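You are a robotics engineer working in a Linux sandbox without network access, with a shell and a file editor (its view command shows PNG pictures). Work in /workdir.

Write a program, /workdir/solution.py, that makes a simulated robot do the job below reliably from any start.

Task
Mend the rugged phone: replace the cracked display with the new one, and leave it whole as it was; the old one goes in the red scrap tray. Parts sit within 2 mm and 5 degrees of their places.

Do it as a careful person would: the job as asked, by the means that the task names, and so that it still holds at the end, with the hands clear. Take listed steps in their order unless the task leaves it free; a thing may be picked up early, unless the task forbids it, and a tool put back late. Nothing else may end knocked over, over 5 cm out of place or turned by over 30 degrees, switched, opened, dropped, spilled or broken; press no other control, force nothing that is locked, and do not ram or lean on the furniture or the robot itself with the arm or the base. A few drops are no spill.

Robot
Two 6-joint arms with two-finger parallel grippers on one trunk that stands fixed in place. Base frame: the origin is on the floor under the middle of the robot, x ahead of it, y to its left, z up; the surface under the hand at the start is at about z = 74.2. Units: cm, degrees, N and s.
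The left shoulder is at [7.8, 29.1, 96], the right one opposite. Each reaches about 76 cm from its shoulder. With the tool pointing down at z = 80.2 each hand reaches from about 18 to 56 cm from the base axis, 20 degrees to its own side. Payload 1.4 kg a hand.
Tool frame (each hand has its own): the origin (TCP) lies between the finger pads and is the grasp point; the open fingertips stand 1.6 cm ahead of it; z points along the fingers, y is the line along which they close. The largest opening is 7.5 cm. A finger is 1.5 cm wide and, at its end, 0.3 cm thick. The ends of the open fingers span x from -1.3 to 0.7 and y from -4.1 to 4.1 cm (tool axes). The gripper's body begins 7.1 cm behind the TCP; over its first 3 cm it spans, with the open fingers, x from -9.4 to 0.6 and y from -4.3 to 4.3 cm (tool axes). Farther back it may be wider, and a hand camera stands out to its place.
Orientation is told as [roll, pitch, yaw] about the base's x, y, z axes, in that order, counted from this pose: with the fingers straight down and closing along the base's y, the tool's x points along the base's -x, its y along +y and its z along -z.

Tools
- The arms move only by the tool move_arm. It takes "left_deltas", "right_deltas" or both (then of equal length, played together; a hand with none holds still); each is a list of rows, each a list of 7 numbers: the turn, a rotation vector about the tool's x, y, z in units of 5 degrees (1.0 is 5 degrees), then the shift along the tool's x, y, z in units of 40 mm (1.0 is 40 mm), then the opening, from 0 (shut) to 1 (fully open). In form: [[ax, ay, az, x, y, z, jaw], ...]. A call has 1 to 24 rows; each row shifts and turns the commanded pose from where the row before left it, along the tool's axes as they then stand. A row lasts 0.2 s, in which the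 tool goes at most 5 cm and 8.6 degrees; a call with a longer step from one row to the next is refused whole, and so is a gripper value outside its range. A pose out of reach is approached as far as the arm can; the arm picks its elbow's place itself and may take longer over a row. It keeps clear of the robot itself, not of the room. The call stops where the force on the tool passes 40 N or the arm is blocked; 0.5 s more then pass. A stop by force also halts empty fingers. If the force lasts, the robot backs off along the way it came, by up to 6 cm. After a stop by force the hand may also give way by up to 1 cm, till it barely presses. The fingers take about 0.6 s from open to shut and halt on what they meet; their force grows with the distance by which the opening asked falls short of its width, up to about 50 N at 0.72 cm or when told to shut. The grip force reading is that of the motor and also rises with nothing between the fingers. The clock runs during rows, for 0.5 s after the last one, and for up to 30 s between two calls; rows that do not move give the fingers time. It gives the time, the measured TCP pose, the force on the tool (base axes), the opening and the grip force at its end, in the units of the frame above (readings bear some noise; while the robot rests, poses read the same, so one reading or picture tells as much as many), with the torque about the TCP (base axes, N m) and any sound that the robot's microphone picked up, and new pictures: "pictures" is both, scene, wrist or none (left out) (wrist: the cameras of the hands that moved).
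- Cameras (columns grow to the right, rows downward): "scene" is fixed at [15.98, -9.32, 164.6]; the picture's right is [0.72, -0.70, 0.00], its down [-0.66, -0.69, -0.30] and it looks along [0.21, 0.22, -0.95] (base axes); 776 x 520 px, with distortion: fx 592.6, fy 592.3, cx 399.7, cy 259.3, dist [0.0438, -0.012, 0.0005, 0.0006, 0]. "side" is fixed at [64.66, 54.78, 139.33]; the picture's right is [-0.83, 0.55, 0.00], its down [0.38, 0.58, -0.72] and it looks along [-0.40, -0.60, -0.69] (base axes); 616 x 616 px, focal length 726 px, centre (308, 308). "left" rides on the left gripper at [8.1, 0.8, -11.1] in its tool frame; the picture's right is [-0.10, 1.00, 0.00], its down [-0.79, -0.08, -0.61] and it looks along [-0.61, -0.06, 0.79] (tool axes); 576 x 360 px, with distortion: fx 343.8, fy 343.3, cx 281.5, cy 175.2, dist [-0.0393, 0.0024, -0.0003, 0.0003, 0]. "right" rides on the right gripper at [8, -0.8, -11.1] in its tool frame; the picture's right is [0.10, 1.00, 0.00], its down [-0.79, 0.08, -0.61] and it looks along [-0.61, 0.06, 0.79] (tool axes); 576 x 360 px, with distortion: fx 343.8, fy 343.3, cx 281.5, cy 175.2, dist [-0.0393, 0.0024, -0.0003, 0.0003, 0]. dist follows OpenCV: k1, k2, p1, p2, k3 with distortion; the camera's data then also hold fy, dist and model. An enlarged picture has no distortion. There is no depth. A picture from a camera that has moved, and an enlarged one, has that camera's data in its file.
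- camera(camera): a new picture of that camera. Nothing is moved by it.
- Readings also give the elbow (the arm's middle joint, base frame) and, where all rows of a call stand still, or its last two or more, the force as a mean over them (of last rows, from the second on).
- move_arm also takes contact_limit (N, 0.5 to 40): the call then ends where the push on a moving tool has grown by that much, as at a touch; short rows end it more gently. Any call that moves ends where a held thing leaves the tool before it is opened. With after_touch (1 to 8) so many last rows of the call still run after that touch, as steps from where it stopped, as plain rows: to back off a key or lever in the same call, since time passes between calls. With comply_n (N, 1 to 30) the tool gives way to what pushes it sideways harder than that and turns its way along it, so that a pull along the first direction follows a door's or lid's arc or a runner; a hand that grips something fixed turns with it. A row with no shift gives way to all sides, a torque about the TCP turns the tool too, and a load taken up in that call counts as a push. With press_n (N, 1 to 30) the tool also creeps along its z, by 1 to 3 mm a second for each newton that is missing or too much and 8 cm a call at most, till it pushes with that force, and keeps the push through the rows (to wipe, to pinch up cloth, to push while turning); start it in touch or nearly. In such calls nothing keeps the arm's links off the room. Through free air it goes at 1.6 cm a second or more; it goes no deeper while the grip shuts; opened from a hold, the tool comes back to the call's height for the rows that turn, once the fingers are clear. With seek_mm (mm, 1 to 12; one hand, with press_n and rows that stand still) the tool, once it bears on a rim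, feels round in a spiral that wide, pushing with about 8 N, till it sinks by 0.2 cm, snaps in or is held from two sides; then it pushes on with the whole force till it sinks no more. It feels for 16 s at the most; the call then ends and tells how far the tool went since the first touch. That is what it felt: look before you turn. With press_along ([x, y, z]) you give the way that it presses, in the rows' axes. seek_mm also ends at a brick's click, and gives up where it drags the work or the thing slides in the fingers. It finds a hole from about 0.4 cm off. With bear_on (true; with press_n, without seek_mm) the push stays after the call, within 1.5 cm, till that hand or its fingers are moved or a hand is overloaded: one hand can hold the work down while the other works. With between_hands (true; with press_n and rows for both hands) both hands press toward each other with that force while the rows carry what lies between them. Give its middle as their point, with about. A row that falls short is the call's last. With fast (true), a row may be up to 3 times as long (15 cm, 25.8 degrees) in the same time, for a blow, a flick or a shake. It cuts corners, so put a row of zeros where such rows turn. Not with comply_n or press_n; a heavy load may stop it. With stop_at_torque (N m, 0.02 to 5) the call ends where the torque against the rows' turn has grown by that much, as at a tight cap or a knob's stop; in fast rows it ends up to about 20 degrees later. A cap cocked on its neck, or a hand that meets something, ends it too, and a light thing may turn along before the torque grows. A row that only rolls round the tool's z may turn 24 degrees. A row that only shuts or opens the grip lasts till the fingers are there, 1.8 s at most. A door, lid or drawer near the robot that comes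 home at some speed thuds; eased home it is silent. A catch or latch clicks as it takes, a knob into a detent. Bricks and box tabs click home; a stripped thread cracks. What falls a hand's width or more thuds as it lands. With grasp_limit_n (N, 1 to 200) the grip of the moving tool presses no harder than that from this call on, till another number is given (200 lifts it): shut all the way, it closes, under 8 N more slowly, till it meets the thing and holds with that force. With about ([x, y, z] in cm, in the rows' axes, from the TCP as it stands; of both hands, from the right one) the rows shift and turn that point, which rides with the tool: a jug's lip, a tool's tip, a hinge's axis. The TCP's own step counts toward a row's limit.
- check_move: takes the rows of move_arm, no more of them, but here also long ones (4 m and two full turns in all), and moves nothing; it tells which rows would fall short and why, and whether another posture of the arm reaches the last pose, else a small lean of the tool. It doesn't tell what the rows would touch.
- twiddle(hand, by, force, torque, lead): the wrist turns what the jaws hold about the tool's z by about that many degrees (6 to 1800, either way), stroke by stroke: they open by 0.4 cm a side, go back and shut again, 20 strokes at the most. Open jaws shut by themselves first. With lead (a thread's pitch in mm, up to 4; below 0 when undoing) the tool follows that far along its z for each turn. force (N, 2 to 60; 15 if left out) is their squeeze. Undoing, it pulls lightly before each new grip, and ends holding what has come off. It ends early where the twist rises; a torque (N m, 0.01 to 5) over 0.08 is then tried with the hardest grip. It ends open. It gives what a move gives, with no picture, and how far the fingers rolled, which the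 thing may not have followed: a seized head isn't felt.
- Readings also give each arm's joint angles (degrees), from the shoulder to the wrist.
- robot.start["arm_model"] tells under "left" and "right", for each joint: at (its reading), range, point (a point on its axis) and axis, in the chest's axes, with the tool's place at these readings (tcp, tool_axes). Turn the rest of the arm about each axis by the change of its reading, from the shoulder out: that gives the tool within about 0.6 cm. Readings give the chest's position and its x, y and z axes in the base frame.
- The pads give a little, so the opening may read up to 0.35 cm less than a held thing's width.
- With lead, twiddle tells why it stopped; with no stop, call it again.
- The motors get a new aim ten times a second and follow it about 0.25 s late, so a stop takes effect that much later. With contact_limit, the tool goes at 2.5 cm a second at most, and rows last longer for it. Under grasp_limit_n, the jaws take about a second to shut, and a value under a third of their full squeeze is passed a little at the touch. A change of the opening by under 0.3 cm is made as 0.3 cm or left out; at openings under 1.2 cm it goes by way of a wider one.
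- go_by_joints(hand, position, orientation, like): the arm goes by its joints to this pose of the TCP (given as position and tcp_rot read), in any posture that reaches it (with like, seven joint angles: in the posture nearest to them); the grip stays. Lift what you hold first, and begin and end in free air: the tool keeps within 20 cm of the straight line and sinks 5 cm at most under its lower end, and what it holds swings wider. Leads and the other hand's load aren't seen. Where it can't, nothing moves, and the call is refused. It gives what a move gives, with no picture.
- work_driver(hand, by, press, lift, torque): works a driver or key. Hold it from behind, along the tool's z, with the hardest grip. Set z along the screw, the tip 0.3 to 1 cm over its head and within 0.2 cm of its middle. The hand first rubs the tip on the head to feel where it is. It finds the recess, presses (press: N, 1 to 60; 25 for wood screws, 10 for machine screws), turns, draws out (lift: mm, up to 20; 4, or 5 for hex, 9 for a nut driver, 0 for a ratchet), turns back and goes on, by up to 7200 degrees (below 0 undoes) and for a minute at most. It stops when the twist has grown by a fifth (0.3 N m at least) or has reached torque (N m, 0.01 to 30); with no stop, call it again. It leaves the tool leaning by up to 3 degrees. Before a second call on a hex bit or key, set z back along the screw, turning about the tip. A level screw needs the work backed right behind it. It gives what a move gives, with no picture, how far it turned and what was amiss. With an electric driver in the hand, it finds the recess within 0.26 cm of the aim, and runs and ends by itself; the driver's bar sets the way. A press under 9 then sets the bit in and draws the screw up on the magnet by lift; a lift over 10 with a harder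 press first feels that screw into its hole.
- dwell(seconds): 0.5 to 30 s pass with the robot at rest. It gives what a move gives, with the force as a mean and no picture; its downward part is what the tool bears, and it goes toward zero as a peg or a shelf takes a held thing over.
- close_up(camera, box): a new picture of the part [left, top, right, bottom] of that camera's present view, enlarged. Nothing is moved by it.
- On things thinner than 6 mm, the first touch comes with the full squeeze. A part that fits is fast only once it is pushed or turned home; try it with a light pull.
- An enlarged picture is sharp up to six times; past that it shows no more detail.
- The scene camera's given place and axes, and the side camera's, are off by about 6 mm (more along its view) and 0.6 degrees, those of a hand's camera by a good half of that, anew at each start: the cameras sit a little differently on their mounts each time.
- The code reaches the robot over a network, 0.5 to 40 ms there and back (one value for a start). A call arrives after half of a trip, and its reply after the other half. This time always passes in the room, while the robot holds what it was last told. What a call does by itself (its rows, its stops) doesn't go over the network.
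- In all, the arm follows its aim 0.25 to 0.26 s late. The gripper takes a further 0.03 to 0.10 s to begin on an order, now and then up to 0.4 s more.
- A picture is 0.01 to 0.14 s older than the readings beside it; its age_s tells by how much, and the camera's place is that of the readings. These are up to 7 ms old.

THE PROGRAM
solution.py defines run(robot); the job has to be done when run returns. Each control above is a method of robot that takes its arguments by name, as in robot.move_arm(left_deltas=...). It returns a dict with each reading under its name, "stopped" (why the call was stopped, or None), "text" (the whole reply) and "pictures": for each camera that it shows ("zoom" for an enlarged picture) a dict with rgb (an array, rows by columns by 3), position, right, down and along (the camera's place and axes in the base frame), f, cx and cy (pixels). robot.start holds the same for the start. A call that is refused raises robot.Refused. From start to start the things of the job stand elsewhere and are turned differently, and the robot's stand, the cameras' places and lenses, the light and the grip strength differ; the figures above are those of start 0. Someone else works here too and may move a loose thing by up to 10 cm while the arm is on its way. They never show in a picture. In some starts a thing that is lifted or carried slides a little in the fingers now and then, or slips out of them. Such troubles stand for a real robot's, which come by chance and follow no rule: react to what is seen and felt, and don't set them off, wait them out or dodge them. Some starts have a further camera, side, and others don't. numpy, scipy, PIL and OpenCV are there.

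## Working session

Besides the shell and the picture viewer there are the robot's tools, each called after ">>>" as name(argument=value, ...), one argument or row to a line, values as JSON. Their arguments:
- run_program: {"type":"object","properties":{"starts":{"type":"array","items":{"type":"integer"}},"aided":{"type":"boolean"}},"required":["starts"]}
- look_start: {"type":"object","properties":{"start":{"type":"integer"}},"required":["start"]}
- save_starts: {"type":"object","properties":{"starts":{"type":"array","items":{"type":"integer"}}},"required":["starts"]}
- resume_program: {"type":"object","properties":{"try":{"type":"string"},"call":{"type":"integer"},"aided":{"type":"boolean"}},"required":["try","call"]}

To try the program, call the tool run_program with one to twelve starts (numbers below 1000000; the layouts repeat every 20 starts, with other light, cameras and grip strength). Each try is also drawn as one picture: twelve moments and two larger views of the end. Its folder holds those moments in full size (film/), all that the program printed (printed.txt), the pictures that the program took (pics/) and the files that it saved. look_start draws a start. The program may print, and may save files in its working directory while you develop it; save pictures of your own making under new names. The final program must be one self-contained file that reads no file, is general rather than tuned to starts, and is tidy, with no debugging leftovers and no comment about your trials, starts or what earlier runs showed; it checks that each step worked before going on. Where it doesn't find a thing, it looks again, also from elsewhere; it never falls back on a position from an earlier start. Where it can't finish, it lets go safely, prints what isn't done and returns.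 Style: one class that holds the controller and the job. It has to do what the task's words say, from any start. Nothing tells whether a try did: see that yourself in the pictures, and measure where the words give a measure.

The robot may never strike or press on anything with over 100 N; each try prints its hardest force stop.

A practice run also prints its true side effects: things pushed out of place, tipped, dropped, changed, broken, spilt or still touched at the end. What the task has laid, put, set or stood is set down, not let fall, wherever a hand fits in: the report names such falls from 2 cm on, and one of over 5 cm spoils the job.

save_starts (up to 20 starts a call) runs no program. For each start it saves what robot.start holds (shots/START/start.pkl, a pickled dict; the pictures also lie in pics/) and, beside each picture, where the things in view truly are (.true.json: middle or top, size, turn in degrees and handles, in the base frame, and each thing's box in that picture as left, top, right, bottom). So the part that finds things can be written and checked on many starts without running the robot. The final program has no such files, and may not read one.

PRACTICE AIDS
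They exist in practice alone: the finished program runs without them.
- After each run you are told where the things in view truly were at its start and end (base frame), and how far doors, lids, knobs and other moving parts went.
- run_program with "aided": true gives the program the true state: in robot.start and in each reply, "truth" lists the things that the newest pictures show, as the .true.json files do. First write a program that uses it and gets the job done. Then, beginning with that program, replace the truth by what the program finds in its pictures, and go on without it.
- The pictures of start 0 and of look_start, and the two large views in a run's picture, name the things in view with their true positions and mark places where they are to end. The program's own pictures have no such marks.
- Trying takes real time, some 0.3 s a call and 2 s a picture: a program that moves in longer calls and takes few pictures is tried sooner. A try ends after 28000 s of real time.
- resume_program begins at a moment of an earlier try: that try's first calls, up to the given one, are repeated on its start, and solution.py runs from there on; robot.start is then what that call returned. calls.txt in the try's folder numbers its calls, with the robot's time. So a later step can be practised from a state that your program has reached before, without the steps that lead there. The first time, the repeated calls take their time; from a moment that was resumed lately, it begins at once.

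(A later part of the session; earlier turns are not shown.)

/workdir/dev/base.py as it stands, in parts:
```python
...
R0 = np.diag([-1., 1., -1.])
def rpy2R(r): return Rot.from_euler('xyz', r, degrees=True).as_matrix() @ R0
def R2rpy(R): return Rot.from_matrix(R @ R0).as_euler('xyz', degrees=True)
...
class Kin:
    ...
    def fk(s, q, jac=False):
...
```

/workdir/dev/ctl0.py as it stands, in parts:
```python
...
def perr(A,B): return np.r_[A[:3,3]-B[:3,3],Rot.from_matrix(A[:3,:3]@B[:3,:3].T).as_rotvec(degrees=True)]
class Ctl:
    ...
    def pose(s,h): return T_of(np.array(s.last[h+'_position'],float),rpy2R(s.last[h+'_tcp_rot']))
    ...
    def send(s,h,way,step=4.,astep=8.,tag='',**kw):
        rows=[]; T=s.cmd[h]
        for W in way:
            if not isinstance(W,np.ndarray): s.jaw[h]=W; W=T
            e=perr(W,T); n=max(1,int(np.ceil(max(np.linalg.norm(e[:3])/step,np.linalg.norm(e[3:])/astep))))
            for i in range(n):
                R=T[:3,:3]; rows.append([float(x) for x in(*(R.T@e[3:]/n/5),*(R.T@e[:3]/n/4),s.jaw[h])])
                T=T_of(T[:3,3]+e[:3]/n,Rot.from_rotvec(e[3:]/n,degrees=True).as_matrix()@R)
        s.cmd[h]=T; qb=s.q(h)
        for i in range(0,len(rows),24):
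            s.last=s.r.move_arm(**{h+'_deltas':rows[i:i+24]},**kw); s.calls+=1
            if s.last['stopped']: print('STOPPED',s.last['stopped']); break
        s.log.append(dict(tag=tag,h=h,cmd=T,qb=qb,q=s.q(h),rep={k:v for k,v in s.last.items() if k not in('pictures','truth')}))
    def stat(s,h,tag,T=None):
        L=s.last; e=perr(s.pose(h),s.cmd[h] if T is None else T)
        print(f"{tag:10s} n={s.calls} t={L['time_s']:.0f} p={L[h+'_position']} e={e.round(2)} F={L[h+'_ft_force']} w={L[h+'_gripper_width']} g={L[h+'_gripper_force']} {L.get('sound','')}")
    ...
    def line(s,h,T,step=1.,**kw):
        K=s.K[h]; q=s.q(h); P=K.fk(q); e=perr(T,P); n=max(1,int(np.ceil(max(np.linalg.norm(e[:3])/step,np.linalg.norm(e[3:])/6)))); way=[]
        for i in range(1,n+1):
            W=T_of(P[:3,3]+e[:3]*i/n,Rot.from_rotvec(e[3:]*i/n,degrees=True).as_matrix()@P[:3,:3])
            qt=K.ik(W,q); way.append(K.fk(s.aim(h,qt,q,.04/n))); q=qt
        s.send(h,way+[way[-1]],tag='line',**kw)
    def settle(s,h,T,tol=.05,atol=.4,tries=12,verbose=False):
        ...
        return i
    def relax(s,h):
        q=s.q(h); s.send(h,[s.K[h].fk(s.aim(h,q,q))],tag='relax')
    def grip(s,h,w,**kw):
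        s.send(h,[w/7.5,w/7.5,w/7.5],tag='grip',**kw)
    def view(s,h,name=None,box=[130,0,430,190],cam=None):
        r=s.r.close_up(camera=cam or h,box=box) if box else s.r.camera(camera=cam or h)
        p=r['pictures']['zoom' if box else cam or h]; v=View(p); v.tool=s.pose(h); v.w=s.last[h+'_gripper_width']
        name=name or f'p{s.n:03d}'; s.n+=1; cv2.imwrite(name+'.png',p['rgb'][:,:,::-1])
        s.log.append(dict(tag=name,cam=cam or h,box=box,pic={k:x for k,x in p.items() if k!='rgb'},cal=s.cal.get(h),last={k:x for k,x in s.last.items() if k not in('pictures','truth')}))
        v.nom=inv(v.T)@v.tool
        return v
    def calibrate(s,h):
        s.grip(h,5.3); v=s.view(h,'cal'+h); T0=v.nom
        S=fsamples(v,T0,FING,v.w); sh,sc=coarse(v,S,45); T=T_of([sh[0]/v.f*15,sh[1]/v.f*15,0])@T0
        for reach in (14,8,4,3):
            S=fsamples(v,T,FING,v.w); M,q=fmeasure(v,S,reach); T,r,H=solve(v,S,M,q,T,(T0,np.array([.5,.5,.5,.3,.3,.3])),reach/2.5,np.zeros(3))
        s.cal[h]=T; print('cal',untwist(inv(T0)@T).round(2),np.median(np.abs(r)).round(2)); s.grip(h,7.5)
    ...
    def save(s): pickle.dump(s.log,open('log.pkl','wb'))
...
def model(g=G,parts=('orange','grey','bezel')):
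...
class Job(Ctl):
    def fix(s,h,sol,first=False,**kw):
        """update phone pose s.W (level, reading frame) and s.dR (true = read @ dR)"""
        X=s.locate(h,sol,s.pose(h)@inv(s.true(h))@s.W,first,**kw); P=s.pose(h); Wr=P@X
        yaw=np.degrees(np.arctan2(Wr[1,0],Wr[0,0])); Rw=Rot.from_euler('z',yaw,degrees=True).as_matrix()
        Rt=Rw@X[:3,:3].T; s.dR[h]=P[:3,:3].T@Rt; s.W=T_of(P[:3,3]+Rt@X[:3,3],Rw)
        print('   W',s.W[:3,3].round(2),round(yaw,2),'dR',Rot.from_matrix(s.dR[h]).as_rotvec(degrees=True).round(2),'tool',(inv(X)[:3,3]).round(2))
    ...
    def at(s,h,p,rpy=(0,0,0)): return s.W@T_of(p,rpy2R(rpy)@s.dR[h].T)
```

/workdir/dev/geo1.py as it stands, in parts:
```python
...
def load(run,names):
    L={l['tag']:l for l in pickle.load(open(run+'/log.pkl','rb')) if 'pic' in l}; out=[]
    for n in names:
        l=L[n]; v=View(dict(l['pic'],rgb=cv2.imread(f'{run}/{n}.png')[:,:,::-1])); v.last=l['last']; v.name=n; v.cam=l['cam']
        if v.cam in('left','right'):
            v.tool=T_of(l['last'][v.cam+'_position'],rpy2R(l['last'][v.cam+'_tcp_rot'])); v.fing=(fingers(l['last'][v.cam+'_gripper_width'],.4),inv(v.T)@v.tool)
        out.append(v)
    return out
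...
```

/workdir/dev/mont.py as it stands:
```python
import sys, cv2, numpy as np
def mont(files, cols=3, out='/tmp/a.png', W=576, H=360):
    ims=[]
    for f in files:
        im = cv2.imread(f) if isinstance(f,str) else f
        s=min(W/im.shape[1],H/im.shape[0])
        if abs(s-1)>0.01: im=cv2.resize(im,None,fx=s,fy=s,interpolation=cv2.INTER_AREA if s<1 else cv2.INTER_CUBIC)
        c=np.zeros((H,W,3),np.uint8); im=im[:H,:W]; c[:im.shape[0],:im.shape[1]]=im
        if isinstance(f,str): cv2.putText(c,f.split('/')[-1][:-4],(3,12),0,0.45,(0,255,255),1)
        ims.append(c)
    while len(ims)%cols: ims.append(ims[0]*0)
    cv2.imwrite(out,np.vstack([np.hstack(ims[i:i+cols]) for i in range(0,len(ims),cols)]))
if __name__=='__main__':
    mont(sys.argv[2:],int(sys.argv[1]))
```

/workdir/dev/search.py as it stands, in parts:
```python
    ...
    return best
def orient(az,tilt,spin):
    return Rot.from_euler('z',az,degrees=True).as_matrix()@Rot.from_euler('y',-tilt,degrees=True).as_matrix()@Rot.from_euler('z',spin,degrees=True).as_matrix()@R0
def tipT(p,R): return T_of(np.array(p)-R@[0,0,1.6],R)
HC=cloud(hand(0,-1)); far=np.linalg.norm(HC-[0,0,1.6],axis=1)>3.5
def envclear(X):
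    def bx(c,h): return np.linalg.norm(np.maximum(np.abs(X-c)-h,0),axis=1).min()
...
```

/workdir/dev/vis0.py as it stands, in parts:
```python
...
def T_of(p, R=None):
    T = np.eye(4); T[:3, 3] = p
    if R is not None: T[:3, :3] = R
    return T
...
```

View /tmp/a.png

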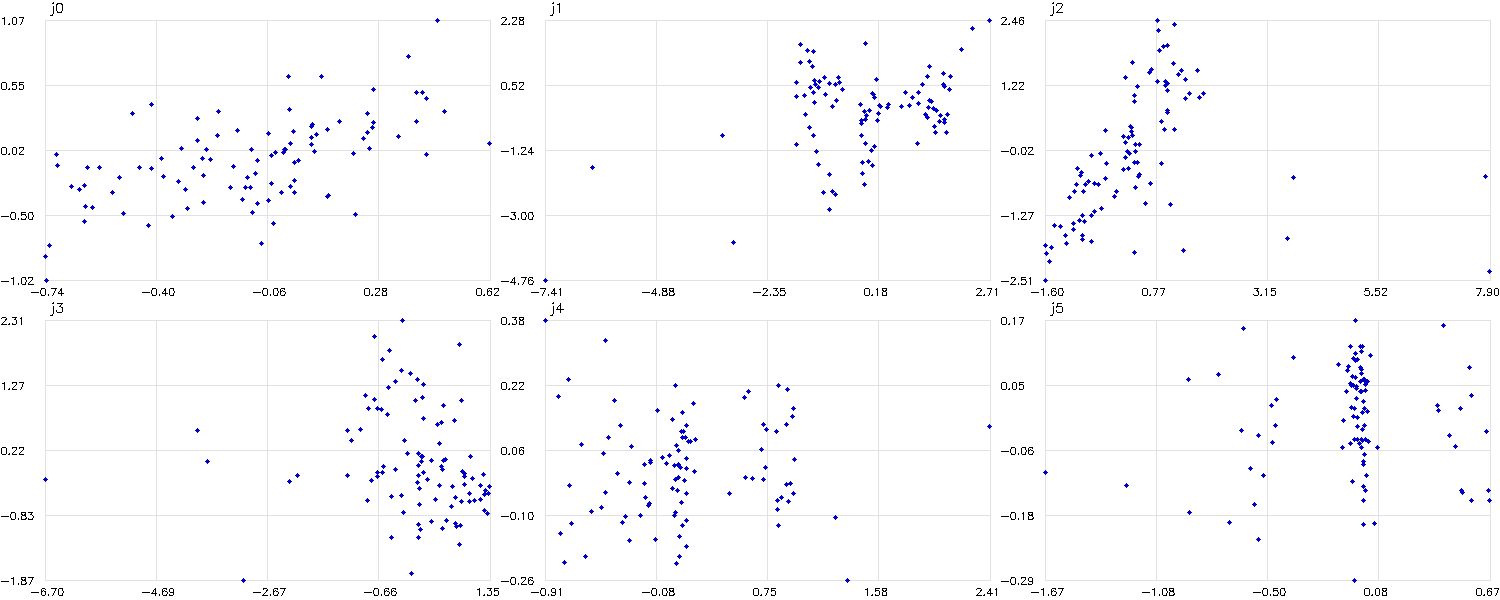

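```bash
cd /workdir; python3 - <<'EOF'
s=open('dev/ctl0.py').read()
s=s.replace("if s.last['stopped']: print('STOPPED',s.last['stopped']); break","""if 'heard' in s.last['text']: print('   HEARD',s.last['text'].split('heard:')[1].strip())
            if s.last['stopped']:
                print('STOPPED',s.last['stopped']); s.cmd[h]=s.pose(h); break
            if 'short' in s.last['text'] or 'reach' in s.last['text']: print('TEXT',s.last['text'][:300])""")
s+='''
def orient(az,tilt,spin):
    return Rot.from_euler('z',az,degrees=True).as_matrix()@Rot.from_euler('y',-tilt,degrees=True).as_matrix()@Rot.from_euler('z',spin,degrees=True).as_matrix()@R0
def tipT(p,R): return T_of(np.array(p)-R@[0,0,1.6],R)
'''
open('dev/ctl0.py','w').write(s)
EOF
cat > dev/e13.py <<'EOF'
KP=np.array([80,80,80,10,10,10.])
def run(robot):
    s=Job(robot); h='left'; s.dR={k:np.eye(3) for k in s.K}; s.W=T_of([38,4.5,74.2])
    try: go(s,h)
    finally: s.save()
def hold(s,tip,o,F=(0,4,8,12,16)):
    h='right'; R=orient(*o); K=s.K[h]
    s.send(h,[s.W@tipT(np.array(tip)+[0,-14,9],R),0.],step=3)
    s.line(h,s.W@tipT(np.array(tip)+[0,0,2],R),2); s.stat(h,'over')
    s.line(h,s.W@tipT(np.array(tip)+[0,0,-.5],R),.5); s.stat(h,'touch')
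    q=s.q(h); T,J=K.fk(q,True)
    for f in F:
        tau=J[:3].T@[0,0,-f]*(180/np.pi)/100; dq=np.degrees(tau/KP)
        s.send(h,[K.fk(q+dq)]*3,step=2); s.stat(h,f'press{f}'); print('      dq',dq.round(1),'moved',(s.q(h)-q).round(1),s.last[h+'_ft_torque'])
    s.held=(q,tip,R)
def unhold(s):
    h='right'; q,tip,R=s.held
    s.send(h,[s.K[h].fk(q)],step=2); s.line(h,s.W@tipT(np.array(tip)+[0,0,2],R),1); s.send(h,[s.W@tipT(np.array(tip)+[0,-20,12],R)],step=3)
def go(s,h):
    s.send('right',[T_of([28,-25,95],rpy2R([0,0,0]))])
    s.send(h,[T_of([26,4.5,90],rpy2R([0,0,0]))]); s.calibrate(h)
    parts=['orange','grey','bezel']
    for name,x,z,pitch,park,tip,o in(('orange',6.67,2.8,0,(6,-10),(2,0,2.9),(70,55,75)),('grey',-6.67,2.8,-25,(0,-10),(1,0,2.9),(75,68,-90)),('bezel',4,2.4,0,(-12,0),(-2,0,2.9),(60,65,-90))):
        sol=model(parts=parts); R=rpy2R([0,pitch,0]); at=lambda dz,x=x,y=0: s.W@tipT([x,y,z+dz],R)@T_of([0,0,0],s.dR[h].T)
        s.line(h,at(4),2); s.fix(h,sol,True,name=name+'_a')
        s.line(h,at(1.4)); s.settle(h,at(1.4),.1,tries=4); s.fix(h,sol,name=name+'_b')
        s.settle(h,at(1.4),.1,tries=4)
        s.line(h,at(0),.5); s.settle(h,at(0),.08,tries=6); s.stat(h,'down',at(0))
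        s.relax(h); s.grip(h,0,grasp_limit_n=25); s.stat(h,'shut',at(0)); s.view(h,name+'_d')
        hold(s,tip,o); s.view(h,name+'_e'); s.view('right',name+'_r',box=None); s.view(h,name+'_s',box=[150,150,450,450],cam='side')
        for dz in np.arange(.2,3,.25):
            s.line(h,at(dz),.5); s.stat(h,f'up{dz:.1f}',at(0))
            if perr(s.pose(h),at(0))[2]>.7: break
        s.view(h,name+'_u'); unhold(s); s.line(h,at(4)); s.view(h,name+'_v')
        parts.remove(name)
        if name=='bezel': s.line(h,at(4,4,-10),3); s.line(h,at(4,-8,-10),3); park=(-8,-10)
        s.line(h,at(4,*park),3)
        low=dict(orange=2.2,grey=2.2,bezel=2.35)[name]
        s.line(h,at(1-low,*park)); s.view(h,name+'_p0')
        s.line(h,at(-low,*park),.5); s.stat(h,'park',at(-low,*park)); s.view(h,name+'_p1')
        s.grip(h,7.5); s.view(h,name+'_p2'); s.line(h,at(4,*park)); s.view(h,name+'_p3')
    k=0
    for p,r in(((-6,0,7),(0,0,0)),((0,0,7),(0,0,0)),((5,0,6.5),(0,0,0)),((6,0,6.5),(0,0,-80)),((0,0,7),(0,0,-80)),((-6,0,6.5),(0,0,-80)),((-6,0,6.5),(0,0,60))):
        s.line(h,s.at(h,p,r),3); s.view(h,f'in{k}'); s.view(h,f'in{k}z',box=[200,50,360,150]); k+=1
EOF
sed -i 's/(6,-10),(2/(7,9.5),(2/; s/-25,(0,-10)/-25,(-8,9)/' dev/e13.py
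sed -i "s/if name=='bezel': s.line.*/if name=='bezel': park=(4,-10)/" dev/e13.py
sed -i 's/(7,9.5),(2/(-12,16),(2/; s/-25,(-8,9)/-25,(-10,8)/' dev/e13.py
(cat dev/base.py dev/vis0.py dev/ctl0.py dev/e13.py) > solution.py
```

```text
(no output)
```

>>> run_program(
  starts=[15],
)

```text
start 15: the program ran to its end; ended at 183 s after 177 calls; force stops 0; side effects: none; picture: runs/013_start15/film.png
truly, at the start (base frame, cm): rugged phone body middle [38.0, 4.5, 76.3], turned -90.0 degrees; new display middle [38.8, 16.9, 75.5], turned -63.0 degrees; phone bezel middle [38.0, 4.5, 77.0], turned -90.0 degrees; orange bumper middle [44.6, 4.5, 77.1], turned -90.0 degrees; grey bumper middle [31.4, 4.5, 77.1], turned -90.0 degrees; cracked display middle [38.0, 4.5, 76.8], turned -90.0 degrees; scrap top [38.0, -18.0, 74.6], turned -90.0 degrees; red scrap tray middle [38.0, -18.0, 75.4], turned -90.0 degrees; purple cloth middle [36.8, -43.2, 75.5], its own corners [[40.0, -36.5, 74.2], [33.7, -41.9, 74.1], [31.2, -53.6, 74.1], [47.6, -42.1, 74.1]], 25% lying open; screen rest middle [38.8, 16.9, 74.7], turned -66.0 degrees; leaflet middle [69.7, 0.6, 87.5], turned -88.0 degrees
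truly, at the end (base frame, cm): rugged phone body middle [38.0, 4.5, 76.3], turned -90.0 degrees; new display middle [38.8, 16.9, 75.5], turned -63.0 degrees; phone bezel middle [38.0, 4.5, 77.0], turned -90.0 degrees; orange bumper middle [25.7, 21.2, 74.9], turned -90.0 degrees; grey bumper middle [31.4, 4.5, 77.1], turned -90.0 degrees; cracked display middle [38.0, 4.5, 76.8], turned -90.0 degrees; scrap top [38.0, -18.0, 74.6], turned -90.0 degrees; red scrap tray middle [38.0, -18.0, 75.4], turned -90.0 degrees; screen rest middle [38.8, 16.9, 74.7], turned -66.0 degrees; purple cloth middle [36.8, -43.2, 75.5], its own corners [[40.0, -36.5, 74.2], [33.7, -41.9, 74.1], [31.2, -53.6, 74.1], [47.6, -42.1, 74.1]], 25% lying open; leaflet middle [69.7, 0.6, 87.5], turned -88.0 degrees
5.41 10.88 -0.48] F=[5.8, -1.8, -0.1] w=0.0 g=12.8 
TEXT time_s: 177.3
left_position: [38.19, 6.46, 87.17]
left_tcp_rot: [5.2, 12.6, -0.7]
left_ft_force: [2.1, -1.3, -0.3]
left_ft_torque: [-0.03, -0.03, -0.02]
left_gripper_width: 7.49
left_gripper_force: 0.0
left_joint angles: [32.1, 55.8, 0.0, 50.9, 86.8, 87.9, 30.6]
left_elbow: [26.2, 17.32, 110.9]
left
TEXT time_s: 178.2
left_position: [37.43, 8.09, 87.69]
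left_tcp_rot: [6.1, 14.6, -0.2]
left_ft_force: [6.8, -4.4, 0.1]
left_ft_torque: [0.02, 0.01, 0.05]
left_gripper_width: 7.49
left_gripper_force: 0.0
left_joint angles: [30.7, 53.4, 0.0, 54.9, 87.3, 87.9, 29.5]
left_elbow: [25.9, 18.11, 111.71]
left ha
TEXT time_s: 179.0
left_position: [37.28, 8.21, 87.67]
left_tcp_rot: [6.2, 14.9, -0.2]
left_ft_force: [4.0, -3.0, -1.4]
left_ft_torque: [0.02, -0.03, 0.02]
left_gripper_width: 7.49
left_gripper_force: 0.1
left_joint angles: [30.7, 53.3, 0.0, 55.4, 87.3, 87.9, 29.4]
left_elbow: [25.89, 18.21, 111.81]
left
TEXT time_s: 179.7
left_position: [37.06, 8.36, 87.65]
left_tcp_rot: [6.4, 15.3, -0.3]
left_ft_force: [6.1, -3.5, 0.4]
left_ft_torque: [-0.01, 0.03, 0.04]
left_gripper_width: 7.49
left_gripper_force: 0.0
left_joint angles: [30.7, 53.0, 0.0, 56.2, 87.3, 87.9, 29.2]
left_elbow: [25.79, 18.2, 111.9]
left ha
TEXT time_s: 180.4
left_position: [37.05, 8.38, 87.66]
left_tcp_rot: [6.3, 15.3, -0.6]
left_ft_force: [4.8, -3.5, -0.4]
left_ft_torque: [-0.01, -0.05, 0.03]
left_gripper_width: 7.49
left_gripper_force: 0.0
left_joint angles: [30.7, 53.0, 0.0, 56.2, 87.3, 87.9, 28.9]
left_elbow: [25.79, 18.2, 111.9]
left 
TEXT time_s: 181.2
left_position: [37.04, 8.23, 87.78]
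left_tcp_rot: [6.8, 15.0, 1.5]
left_ft_force: [6.4, -3.6, 0.4]
left_ft_torque: [0.0, -0.02, -0.04]
left_gripper_width: 7.49
left_gripper_force: 0.1
left_joint angles: [30.7, 52.7, 0.0, 56.2, 87.3, 87.9, 31.0]
left_elbow: [25.8, 18.32, 111.99]
left ha
TEXT time_s: 181.9
left_position: [36.69, 8.4, 88.12]
left_tcp_rot: [7.6, 15.1, 5.4]
left_ft_force: [4.7, -3.3, -0.1]
left_ft_torque: [0.0, -0.04, -0.03]
left_gripper_width: 7.49
left_gripper_force: 0.1
left_joint angles: [30.2, 51.4, 0.0, 58.0, 87.3, 87.5, 34.3]
left_elbow: [25.52, 18.6, 112.49]
left ha
TEXT time_s: 182.8
left_position: [36.63, 8.9, 88.54]
left_tcp_rot: [9.1, 14.8, 13.4]
left_ft_force: [5.8, -3.9, 0.2]
left_ft_torque: [0.03, -0.02, -0.07]
left_gripper_width: 7.49
left_gripper_force: 0.1
left_joint angles: [28.8, 49.8, 0.0, 60.1, 87.2, 87.0, 40.6]
left_elbow: [25.41, 19.3, 113.0]
left ha
```

```bash
cd /workdir/runs/013_start15; grep -v '^left\|^right' printed.txt | head -90 | cut -c1-220; python3 -c "
import pickle
L=pickle.load(open('log.pkl','rb'))
n=0
for l in L:
    if 'rep' in l:
        t=l['rep']['text']
        if 'short' in t or 'reach' in t:
            print(l['rep']['time_s'],t.split('chest axes')[1][60:]); n+=1
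            if n>4: break
"
```

```text
cal [ 0.19 -0.2  -0.14  0.23 -0.   -0.07] 0.17
   locate good 164 of 178
   W [38.12  5.   74.26] -0.68 dR [ 0.75 -1.42 -0.02] tool [ 6.66 -0.35  8.47]
   locate good 157 of 214
   W [38.12  4.9  74.21] -0.73 dR [ 0.65 -2.97 -0.05] tool [6.72 0.09 5.94]
down       n=21 t=26 p=[44.61, 4.59, 78.55] e=[-0.18 -0.22 -0.06 -0.05  0.03 -0.24] F=[6.4, -3.8, -0.9] w=7.49 g=0.0 
shut       n=23 t=28 p=[44.53, 4.58, 78.51] e=[-0.26 -0.23 -0.1   0.15  0.13 -0.35] F=[1.2, 0.2, 0.8] w=6.55 g=21.7 
over       n=25 t=36 p=[39.5, 3.54, 79.75] e=[-0.38 -0.67 -0.03 -0.78  0.7   0.56] F=[-1.4, -2.5, 2.8] w=0.0 g=42.2 
touch      n=26 t=37 p=[39.72, 3.53, 77.3] e=[-0.47 -0.32  0.07 -0.84  0.4   0.49] F=[-0.9, -2.0, 2.9] w=0.0 g=41.5 
press0     n=27 t=38 p=[39.77, 3.52, 77.4] e=[ 0.05 -0.01  0.1   0.11 -0.2   0.05] F=[0.2, 0.7, 0.4] w=0.0 g=41.7 
      dq [0. 0. 0. 0. 0. 0.] moved [-0.1 -0.1  0.1 -0.2 -0.1 -0.1] [-0.06, -0.01, 0.01]
press4     n=28 t=40 p=[39.54, 3.3, 76.99] e=[ 1.46  1.39  2.54  3.61 -4.74  0.79] F=[0.6, -0.2, 3.4] w=0.0 g=41.2 
      dq [0.  1.3 0.8 4.4 0.3 0.8] moved [-0.1 -0.   0.1  0.9  0.  -0.2] [0.04, -0.07, 0.03]
press8     n=29 t=41 p=[39.46, 3.24, 76.86] e=[ 3.22  3.13  4.99  7.62 -9.81  1.65] F=[-0.4, -0.7, 7.8] w=0.0 g=41.4 
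      dq [0.  2.6 1.6 8.8 0.5 1.6] moved [-0.  -0.   0.1  1.3  0.1 -0.4] [0.05, -0.09, 0.05]
   HEARD pop
stops so far: 1
stopped in row 4 (right hand): the arm was blocked; the commanded pose is now the measured one
STOPPED stopped in row 4 (right hand): the arm was blocked; the commanded pose is now the measured one
press12    n=30 t=43 p=[39.62, 3.34, 77.02] e=[0. 0. 0. 0. 0. 0.] F=[0.8, 0.0, 1.3] w=0.0 g=41.6 
      dq [ 0.   3.9  2.4 13.2  0.8  2.4] moved [-0.1  0.1  0.1  0.5 -0.  -0.2] [0.01, 0.07, 0.02]
STOPPED stopped in row 10 (right hand): the arm was blocked; the commanded pose is now the measured one
press16    n=31 t=46 p=[39.45, 3.1, 76.99] e=[0. 0. 0. 0. 0. 0.] F=[-0.5, -0.2, 2.1] w=0.0 g=41.5 
      dq [ 0.   5.2  3.2 17.6  1.1  3.2] moved [-0.1 -0.2  0.6  0.5  0.1 -0.4] [-0.02, 0.06, -0.02]
up0.2      n=32 t=47 p=[44.7, 4.77, 78.91] e=[-0.09 -0.04  0.3   0.05  0.23 -0.14] F=[-1.4, 0.1, -1.4] w=6.55 g=21.7 
up0.5      n=33 t=48 p=[44.72, 4.87, 78.77] e=[-0.07  0.06  0.16  0.24 -0.17  0.15] F=[8.5, -5.8, -1.2] w=6.55 g=21.1 
up0.7      n=34 t=49 p=[44.57, 4.88, 78.7] e=[-0.22  0.07  0.09  0.25  0.33 -0.05] F=[-4.0, 1.5, 0.2] w=6.55 g=21.3 
up0.9      n=35 t=50 p=[44.66, 4.81, 79.25] e=[-0.13 -0.    0.64  0.15  0.33 -0.25] F=[-1.0, -0.5, -1.5] w=6.55 g=21.5 
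up1.2      n=36 t=51 p=[44.58, 4.91, 79.53] e=[-0.21  0.1   0.92  0.35  0.53 -0.06] F=[-0.8, 0.5, -2.1] w=6.55 g=21.0 
TEXT time_s: 55.4
park       n=43 t=62 p=[25.61, 21.34, 76.18] e=[-0.71  0.29 -0.23  0.77  2.02 -0.19] F=[1.3, 0.4, 4.0] w=6.55 g=21.8 
   locate good 307 of 385
   W [38.17  4.69 74.03] -0.74 dR [ 1.16 -0.63 -0.46] tool [-7.93  0.51  7.73]
TEXT time_s: 70.4
   locate good 214 of 297
   W [38.21  4.81 73.94] -0.73 dR [ 1.34 -0.79 -0.62] tool [-7.33 -0.16  5.68]
TEXT time_s: 75.7
TEXT time_s: 78.2
down       n=59 t=81 p=[30.7, 5.08, 79.43] e=[-0.17  0.17  1.24  0.27  0.6   0.12] F=[-0.1, 0.2, 1.8] w=7.49 g=0.0 
shut       n=61 t=86 p=[30.24, 5.25, 80.29] e=[-0.63  0.34  2.1   0.78  2.38  0.01] F=[-0.5, 0.1, -3.0] w=0.0 g=10.9 
over       n=63 t=93 p=[38.52, 5.17, 77.87] e=[-0.53  1.29 -1.17 -1.71  0.94  0.7 ] F=[-2.4, -1.2, 2.1] w=0.0 g=41.8 
touch      n=64 t=95 p=[38.78, 5.42, 77.09] e=[ 0.59  2.74  1.22  1.52 -2.81  0.59] F=[-0.3, 0.5, 4.0] w=0.0 g=41.3 
press0     n=65 t=96 p=[38.74, 6.96, 77.04] e=[-0.04  1.54 -0.05  0.12 -0.86  0.42] F=[-2.7, -1.8, 4.0] w=0.0 g=41.6 
      dq [0. 0. 0. 0. 0. 0.] moved [ 2.   1.  -2.1 -0.   1.5  0.5] [-0.03, -0.05, 0.06]
press4     n=66 t=98 p=[38.78, 6.93, 76.91] e=[ 0.83  2.32  2.11  3.41 -3.91  0.95] F=[-2.7, -3.9, 7.7] w=0.0 g=41.2 
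      dq [ 0.   1.3  0.6  3.4  1.5 -0.9] moved [ 2.   1.  -2.1  0.3  1.9  0.7] [-0.34, -0.01, 0.09]
press8     n=67 t=99 p=[38.8, 6.86, 76.81] e=[ 1.84  3.17  4.23  6.94 -6.36  1.3 ] F=[-1.8, -4.1, 13.4] w=0.0 g=41.0 
      dq [ 0.   2.5  1.3  6.7  3.  -1.9] moved [ 1.9  1.1 -2.1  0.5  2.1  1.3] [-0.68, 0.17, 0.12]
press12    n=68 t=100 p=[38.77, 6.81, 76.67] e=[ 2.96  4.15  6.23 10.45 -9.18  1.71] F=[-1.6, -3.9, 17.5] w=0.0 g=41.1 
      dq [ 0.   3.8  1.9 10.1  4.4 -2.8] moved [ 1.9  1.1 -2.   0.8  2.2  1.5] [-0.94, 0.26, 0.12]
press16    n=69 t=102 p=[38.72, 6.76, 76.53] e=[  4.2    5.22   8.12  13.88 -11.74   1.83] F=[-0.5, -5.8, 20.8] w=0.0 g=41.2 
      dq [ 0.   5.1  2.5 13.4  5.9 -3.8] moved [ 1.9  1.1 -2.   1.2  2.4  1.8] [-1.02, 0.23, 0.27]
up0.2      n=70 t=103 p=[30.46, 4.87, 79.62] e=[-0.41 -0.04  1.43  0.02  1.5  -0.41] F=[0.6, 0.0, 2.2] w=0.0 g=11.5 
TEXT time_s: 113.9
TEXT time_s: 116.0
lef
park       n=77 t=116 p=[26.99, 13.21, 80.07] e=[-0.65  0.26  4.08 -0.25  2.11 -0.02] F=[1.3, 0.3, 2.6] w=0.0 g=11.1 
   locate good 315 of 335
   W [38.09  5.09 74.45] -0.76 dR [-0.14 -1.98 -0.02] tool [ 4.06 -0.35 11.09]
   locate good 284 of 326
   W [37.99  4.76 74.22] -0.95 dR [-0.27 -1.44  0.  ] tool [3.97 0.36 6.35]
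down       n=96 t=141 p=[42.06, 4.61, 78.51] e=[ 0.07 -0.08  0.29 -0.43 -0.13  0.06] F=[2.0, -0.9, 0.7] w=7.49 g=0.0 
shut       n=98 t=146 p=[42.59, 4.29, 81.26] e=[ 0.6  -0.4   3.04 -0.82  0.58  0.28] F=[0.8, -0.7, -1.1] w=0.0 g=13.6 
over       n=100 t=150 p=[34.97, 5.27, 78.26] e=[-0.52  1.22 -1.26 -2.06  0.92  0.46] F=[-1.2, -2.0, 3.6] w=0.0 g=41.4 
touch      n=101 t=151 p=[34.91, 5.39, 76.94] e=[ 0.24  2.57  0.67  0.78 -1.82  0.05] F=[-0.2, 2.3, 3.8] w=0.0 g=41.3 
press0     n=102 t=153 p=[34.89, 7.12, 77.02] e=[-0.03  1.72  0.08  0.28 -1.16  0.17] F=[-2.2, -3.5, 4.0] w=0.0 g=41.7 
      dq [0. 0. 0. 0. 0. 0.] moved [ 2.4  0.8 -2.4  0.3  2.3  0.5] [-0.06, 0.0, 0.07]
press4     n=103 t=154 p=[34.89, 7.04, 76.9] e=[ 1.07  2.85  2.67  4.8  -4.59  0.28] F=[-1.8, -4.2, 8.9] w=0.0 g=42.1 
      dq [ 0.   1.2  0.6  4.4  0.9 -0.9] moved [ 2.4  0.8 -2.3  0.7  2.5  0.8] [-0.28, 0.16, 0.17]
press8     n=104 t=155 p=[34.86, 6.99, 76.75] e=[ 2.34  4.18  5.08  9.45 -7.87  0.11] F=[-1.7, -4.5, 12.4] w=0.0 g=41.9 
      dq [ 0.   2.4  1.3  8.8  1.9 -1.8] moved [ 2.4  0.9 -2.3  1.   2.7  1.3] [-0.48, 0.28, 0.16]
press12    n=105 t=156 p=[34.8, 6.85, 76.49] e=[  3.77   5.58   7.2   13.79 -10.94  -0.03] F=[-2.1, -4.0, 16.8] w=0.0 g=41.7 
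      dq [ 0.   3.7  1.9 13.3  2.8 -2.7] moved [ 2.4  0.9 -2.3  1.7  2.7  1.6] [-0.68, 0.39, 0.02]
press16    n=106 t=158 p=[34.72, 6.75, 76.35] e=[  5.35   7.16   9.23  18.47 -14.24  -0.46] F=[-1.7, -5.2, 21.5] w=0.0 g=41.1 
      dq [ 0.   4.9  2.5 17.7  3.8 -3.7] moved [ 2.3  0.9 -2.1  1.9  2.8  2.1] [-0.74, 0.44, 0.14]
up0.2      n=107 t=160 p=[42.13, 4.64, 78.84] e=[ 0.14 -0.05  0.62 -0.23 -0.23  0.36] F=[4.3, -2.4, 2.6] w=0.0 g=12.6 
up0.5      n=108 t=161 p=[41.07, 5.41, 78.85] e=[-0.92  0.72  0.63  1.41  2.14 -0.11] F=[5.8, -2.9, 1.8] w=0.0 g=13.2 
up0.7      n=109 t=163 p=[46.71, 1.21, 83.71] e=[ 4.72 -3.48  5.49 -7.72 -8.34  0.28] F=[0.5, -0.6, -1.1] w=0.0 g=13.0 
TEXT time_s: 171.8
TEXT time_s: 172.6
TEXT time_s: 173.4
TEXT time_s: 174.7
lef
park       n=117 t=175 p=[38.18, 6.31, 87.19] e=[-3.64 11.62 11.32  5.41 10.88 -0.48] F=[5.8, -1.8, -0.1] w=0.0 g=12.8 
TEXT time_s: 177.3
TEXT time_s: 178.2
TEXT time_s: 179.0
TEXT time_s: 179.7
TEXT time_s: 180.4
TEXT time_s: 181.2
55.4 so far: 2
70.4 so far: 2
75.7 so far: 2
78.2 so far: 2
113.9 so far: 2
```

```bash
cd /workdir/runs/013_start15; python3 -c "
import pickle,re
L=pickle.load(open('log.pkl','rb'))
n=0
for l in L:
    if 'rep' in l:
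        t=l['rep']['text']
        x=[a for a in t.split('\n') if not re.match('(left|right)_|time_s|chest|stops so|.* joints allow',a)]
        if x: print(l['rep']['time_s'],l['h'],l['tag'],x, l['rep']['left_joint angles'])
" | head -24 | cut -c1-420; rm -f /tmp/a.png; python3 ../../dev/mont.py 3 orange_[dersuv].png orange_p[13].png grey_s.png
```

```text
43.0 right  ['heard: pop', 'stopped in row 4 (right hand): the arm was blocked; the commanded pose is now the measured one'] [30.4, 67.1, 0.0, 45.8, 70.2, 89.2, 29.3]
46.0 right  ['stopped in row 10 (right hand): the arm was blocked; the commanded pose is now the measured one'] [30.3, 67.1, 0.0, 45.9, 70.1, 89.2, 29.3]
55.4 right  ['right hand out of reach, approached as far as the arm can: row 8 (row 8: joint 6 at its end (1 is at the shoulder); short by 2.1 cm and 0.0 degrees)'] [30.0, 66.8, 0.0, 44.0, 72.7, 89.2, 29.2]
70.4 left line ["left hand out of reach, approached as far as the arm can: row 3 (row 3: the arm would meet the robot's body; short by 0.5 cm and 1.0 degrees)"] [49.0, 23.9, 0.0, 119.9, 22.5, 108.2, 45.8]
75.7 left line ["left hand out of reach, approached as far as the arm can: row 1 (row 1: the arm would meet the robot's body; short by 0.5 cm and 0.0 degrees)"] [49.1, 23.9, 0.0, 120.6, 20.3, 108.7, 45.5]
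78.2 left settle ["left hand out of reach, approached as far as the arm can: row 1 (row 1: the arm would meet the robot's body; short by 0.6 cm and 1.0 degrees)"] [49.0, 23.9, 0.0, 120.8, 20.3, 108.5, 45.6]
113.9 left line ["left hand out of reach, approached as far as the arm can: row 7 (row 7: the arm would meet the robot's body; short by 0.9 cm and 0.0 degrees)"] [42.3, 7.7, 0.0, 141.1, 15.1, 105.3, 39.1]
116.0 left line ["left hand out of reach, approached as far as the arm can: row 8 (row 8: the arm would meet the robot's body; short by 0.4 cm and 0.0 degrees)"] [42.3, 7.9, 0.0, 141.1, 14.8, 105.3, 39.1]
171.8 left line ['left hand out of reach, approached as far as the arm can: row 2 (row 2: joint 4 at its end (1 is at the shoulder); short by 2.0 cm and 2.0 degrees)'] [32.2, 55.9, 0.0, 46.0, 86.9, 88.4, 30.7]
172.6 left line ['left hand out of reach, approached as far as the arm can: row 1 (row 1: joint 4 at its end (1 is at the shoulder); short by 3.1 cm and 1.0 degrees)'] [32.1, 56.0, 0.0, 46.1, 87.3, 88.4, 30.6]
174.7 left line ['left hand out of reach, approached as far as the arm can: row 4 (row 4: joint 4 at its end (1 is at the shoulder); short by 0.8 cm and 2.0 degrees)'] [32.2, 55.7, 0.0, 50.9, 86.6, 87.9, 30.7]
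177.3 left line ['left hand out of reach, approached as far as the arm can: row 1 (row 1: joint 4 at its end (1 is at the shoulder); short by 4.0 cm and 2.0 degrees)'] [32.1, 55.8, 0.0, 50.9, 86.8, 87.9, 30.6]
178.2 left line ['left hand out of reach, approached as far as the arm can: row 1 (row 1: joint 4 at its end (1 is at the shoulder); short by 1.1 cm and 1.0 degrees)'] [30.7, 53.4, 0.0, 54.9, 87.3, 87.9, 29.5]
179.0 left line ['left hand out of reach, approached as far as the arm can: row 1 (row 1: joint 4 at its end (1 is at the shoulder); short by 3.6 cm and 5.0 degrees)'] [30.7, 53.3, 0.0, 55.4, 87.3, 87.9, 29.4]
179.7 left line ['left hand out of reach, approached as far as the arm can: row 1 (row 1: joint 4 at its end (1 is at the shoulder); short by 1.6 cm and 8.0 degrees)'] [30.7, 53.0, 0.0, 56.2, 87.3, 87.9, 29.2]
180.4 left line ['left hand out of reach, approached as far as the arm can: row 1 (row 1: joint 4 at its end (1 is at the shoulder); short by 3.1 cm and 3.0 degrees)'] [30.7, 53.0, 0.0, 56.2, 87.3, 87.9, 28.9]
181.2 left line ['left hand out of reach, approached as far as the arm can: row 1 (row 1: joint 4 at its end (1 is at the shoulder); short by 0.5 cm and 4.0 degrees)'] [30.7, 52.7, 0.0, 56.2, 87.3, 87.9, 31.0]
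181.9 left line ['left hand out of reach, approached as far as the arm can: row 1 (row 1: joint 4 at its end (1 is at the shoulder); short by 0.5 cm and 4.0 degrees)'] [30.2, 51.4, 0.0, 58.0, 87.3, 87.5, 34.3]
182.8 left line ['left hand out of reach, approached as far as the arm can: row 2 (row 2: joint 4 at its end (1 is at the shoulder); short by 0.8 cm and 8.0 degrees)'] [28.8, 49.8, 0.0, 60.1, 87.2, 87.0, 40.6]
```

View /tmp/a.png

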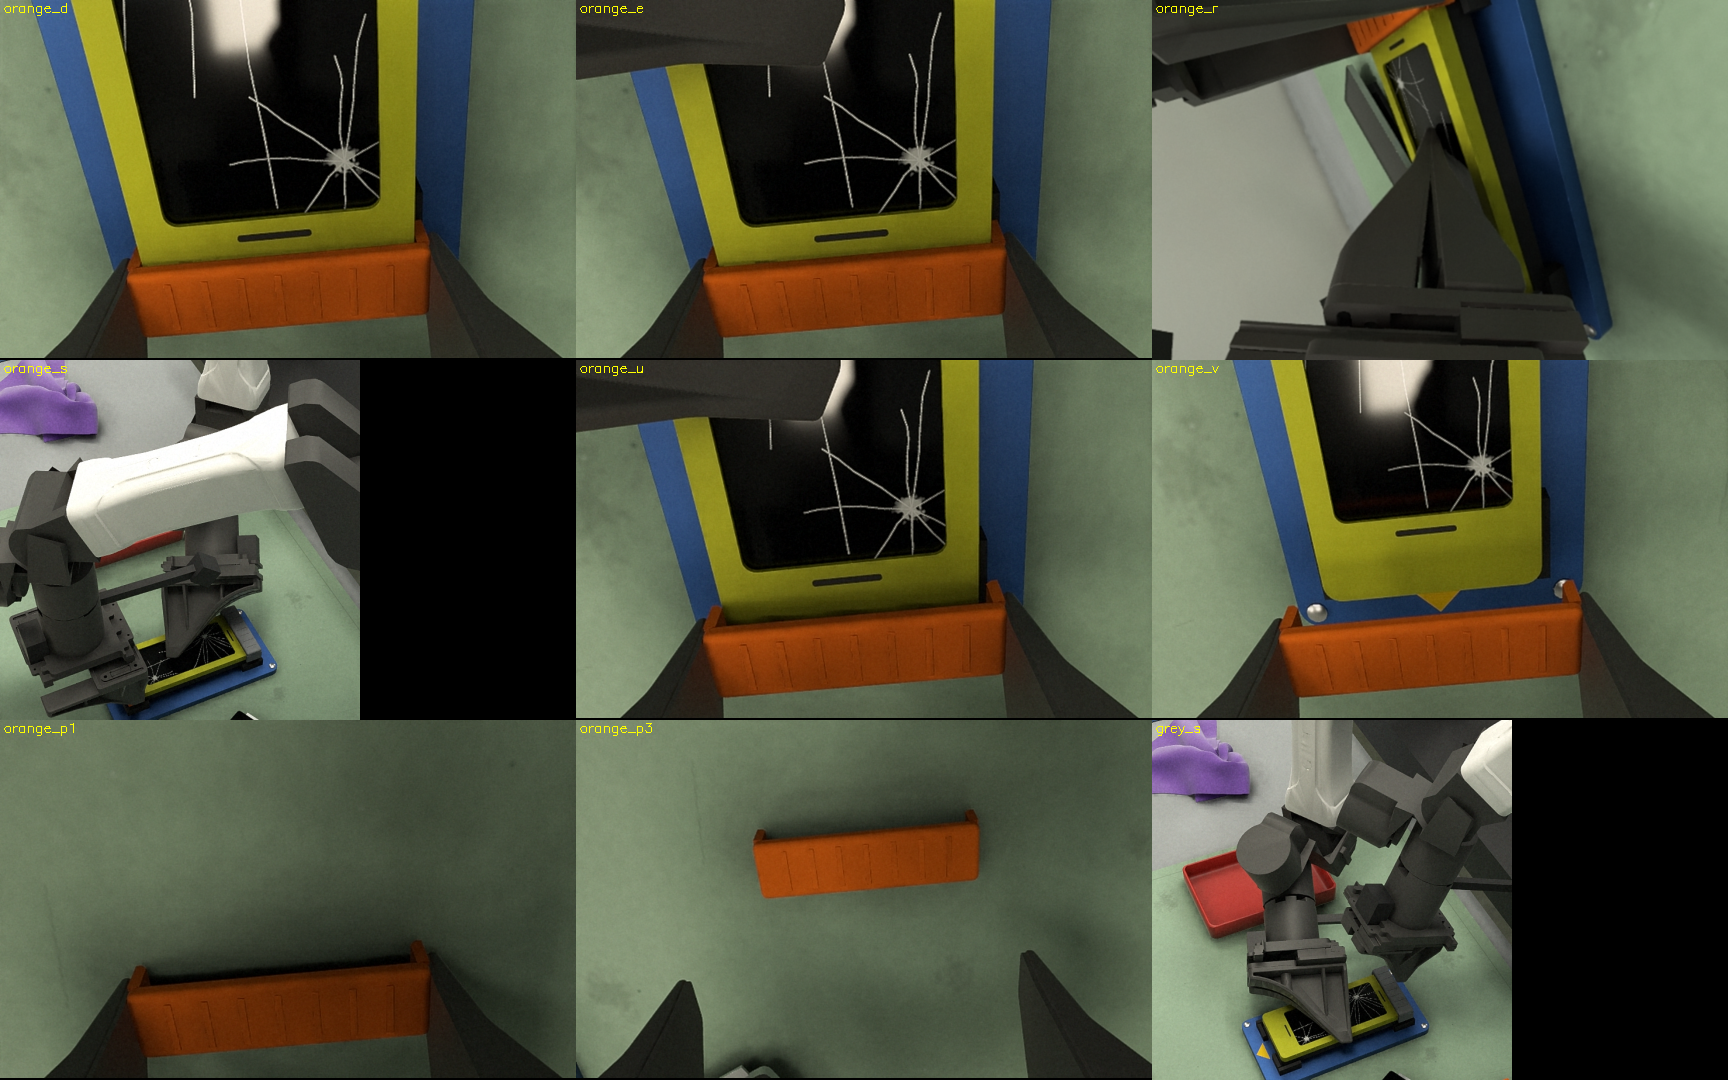

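```bash
cd /workdir; python3 - <<'EOF'
s=open('dev/ctl0.py').read()
s=s.replace("print('STOPPED',s.last['stopped']); s.cmd[h]=s.pose(h); break","print('STOPPED',s.last['stopped']); s.cmd={k:s.pose(k) for k in s.K}; break")
s=s.replace("if 'short' in s.last['text'] or 'reach' in s.last['text']: print('TEXT',s.last['text'][:300])","if 'out of reach' in s.last['text']: print('REACH',s.last['text'].split('out of reach')[1][30:150])")
s=s.replace("    def relax(s,h):","""    def resync(s,h):
        T=s.pose(h); s.last=s.r.go_by_joints(hand=h,position=[float(x) for x in T[:3,3]],orientation=[float(x) for x in R2rpy(T[:3,:3])],like=s.last[h+'_joint angles']); s.cmd[h]=T; s.stat(h,'resync')
    def relax(s,h):""")
open('dev/ctl0.py','w').write(s)
EOF
cat > dev/e14.py <<'EOF'
KP=np.array([80,80,80,10,10,10.])
def run(robot):
    s=Job(robot); h='left'; s.dR={k:np.eye(3) for k in s.K}; s.W=T_of([38,4.5,74.2])
    try: go(s,h)
    finally: s.save()
def push(s,h,q,f):
    T,J=s.K[h].fk(q,True); return s.K[h].fk(q+np.degrees(J[:3].T@[0,0,f]*(180/np.pi)/100/KP))
def hold(s,tip,o,F=(4,8,12)):
    h='right'; R=orient(*o); K=s.K[h]
    s.send(h,[s.W@tipT(np.array(tip)+[0,-14,9],R),0.],step=3)
    s.line(h,s.W@tipT(np.array(tip)+[0,0,2],R),2); s.stat(h,'over')
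    s.line(h,s.W@tipT(np.array(tip)+[0,0,-.7],R),.5); s.stat(h,'touch')
    q=s.q(h)
    for f in F: s.send(h,[push(s,h,q,-f)],step=4.9); s.stat(h,f'press{f}')
    s.held=(q,tip,R)
def unhold(s):
    h='right'; q,tip,R=s.held
    s.send(h,[s.K[h].fk(q)],step=2); s.line(h,s.W@tipT(np.array(tip)+[0,0,2.5],R),1); s.send(h,[s.W@tipT(np.array(tip)+[0,-8,7],R),T_of([32,-25,92],rpy2R([0,0,0]))],step=3)
def go(s,h):
    s.send('right',[T_of([32,-25,92],rpy2R([0,0,0]))])
    s.send(h,[T_of([26,4.5,90],rpy2R([0,0,0]))]); s.calibrate(h)
    parts=['orange','grey','bezel']
    for name,x,z,pitch,park,tip,o in(('orange',6.67,2.8,0,(-12,16),(0,0,2.9),(75,62,60)),('grey',-6.67,2.8,-14,(2,22),(1.5,0,2.9),(75,68,-90)),('bezel',4,2.4,0,(4,-10),(-2,0,2.9),(60,65,-90))):
        sol=model(parts=parts); R=rpy2R([0,pitch,0]); at=lambda dz,x=x,y=0: s.W@tipT([x,y,z+dz],R)@T_of([0,0,0],s.dR[h].T)
        s.line(h,at(4),2); s.fix(h,sol,True,name=name+'_a')
        s.line(h,at(1.4)); s.settle(h,at(1.4),.1,tries=4); s.fix(h,sol,name=name+'_b')
        s.settle(h,at(1.4),.1,tries=4)
        s.line(h,at(0),.5); s.settle(h,at(0),.08,tries=6); s.stat(h,'down',at(0))
        s.relax(h); s.grip(h,0,grasp_limit_n=25); s.stat(h,'shut',at(0)); s.view(h,name+'_d')
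        hold(s,tip,o); s.view(h,name+'_e'); s.view('right',name+'_r',box=None); s.view(h,name+'_s',box=[150,150,450,450],cam='side')
        q=s.q(h); P=s.pose(h)
        for f in np.arange(2,22,1.5):
            s.send(h,[push(s,h,q,f)]*3); s.stat(h,f'pull{f:.1f}',P)
            if perr(s.pose(h),P)[2]>.5 or 'pop' in s.last['text']: break
        s.line(h,at(.8)); s.view(h,name+'_u'); unhold(s); s.line(h,at(4)); s.view(h,name+'_v'); s.resync(h); s.resync('right')
        parts.remove(name)
        s.line(h,at(4,*park),3)
        low=dict(orange=2.2,grey=2.2,bezel=2.35)[name]
        s.line(h,at(1-low,*park)); s.view(h,name+'_p0')
        s.line(h,at(-low,*park),.5); s.stat(h,'park',at(-low,*park)); s.view(h,name+'_p1')
        s.grip(h,7.5); s.view(h,name+'_p2'); s.line(h,at(4,*park)); s.view(h,name+'_p3')
    k=0
    for p,r in(((-6,0,7),(0,0,0)),((0,0,7),(0,0,0)),((5,0,6.5),(0,0,0)),((6,0,6.5),(0,0,-80)),((0,0,7),(0,0,-80)),((-6,0,6.5),(0,0,-80)),((-6,0,6.5),(0,0,50))):
        s.line(h,s.at(h,p,r),3); s.view(h,f'in{k}'); s.view(h,f'in{k}z',box=[200,50,360,150]); k+=1
EOF
(cat dev/base.py dev/vis0.py dev/ctl0.py dev/e14.py) > solution.py
```

```text
(no output)
```

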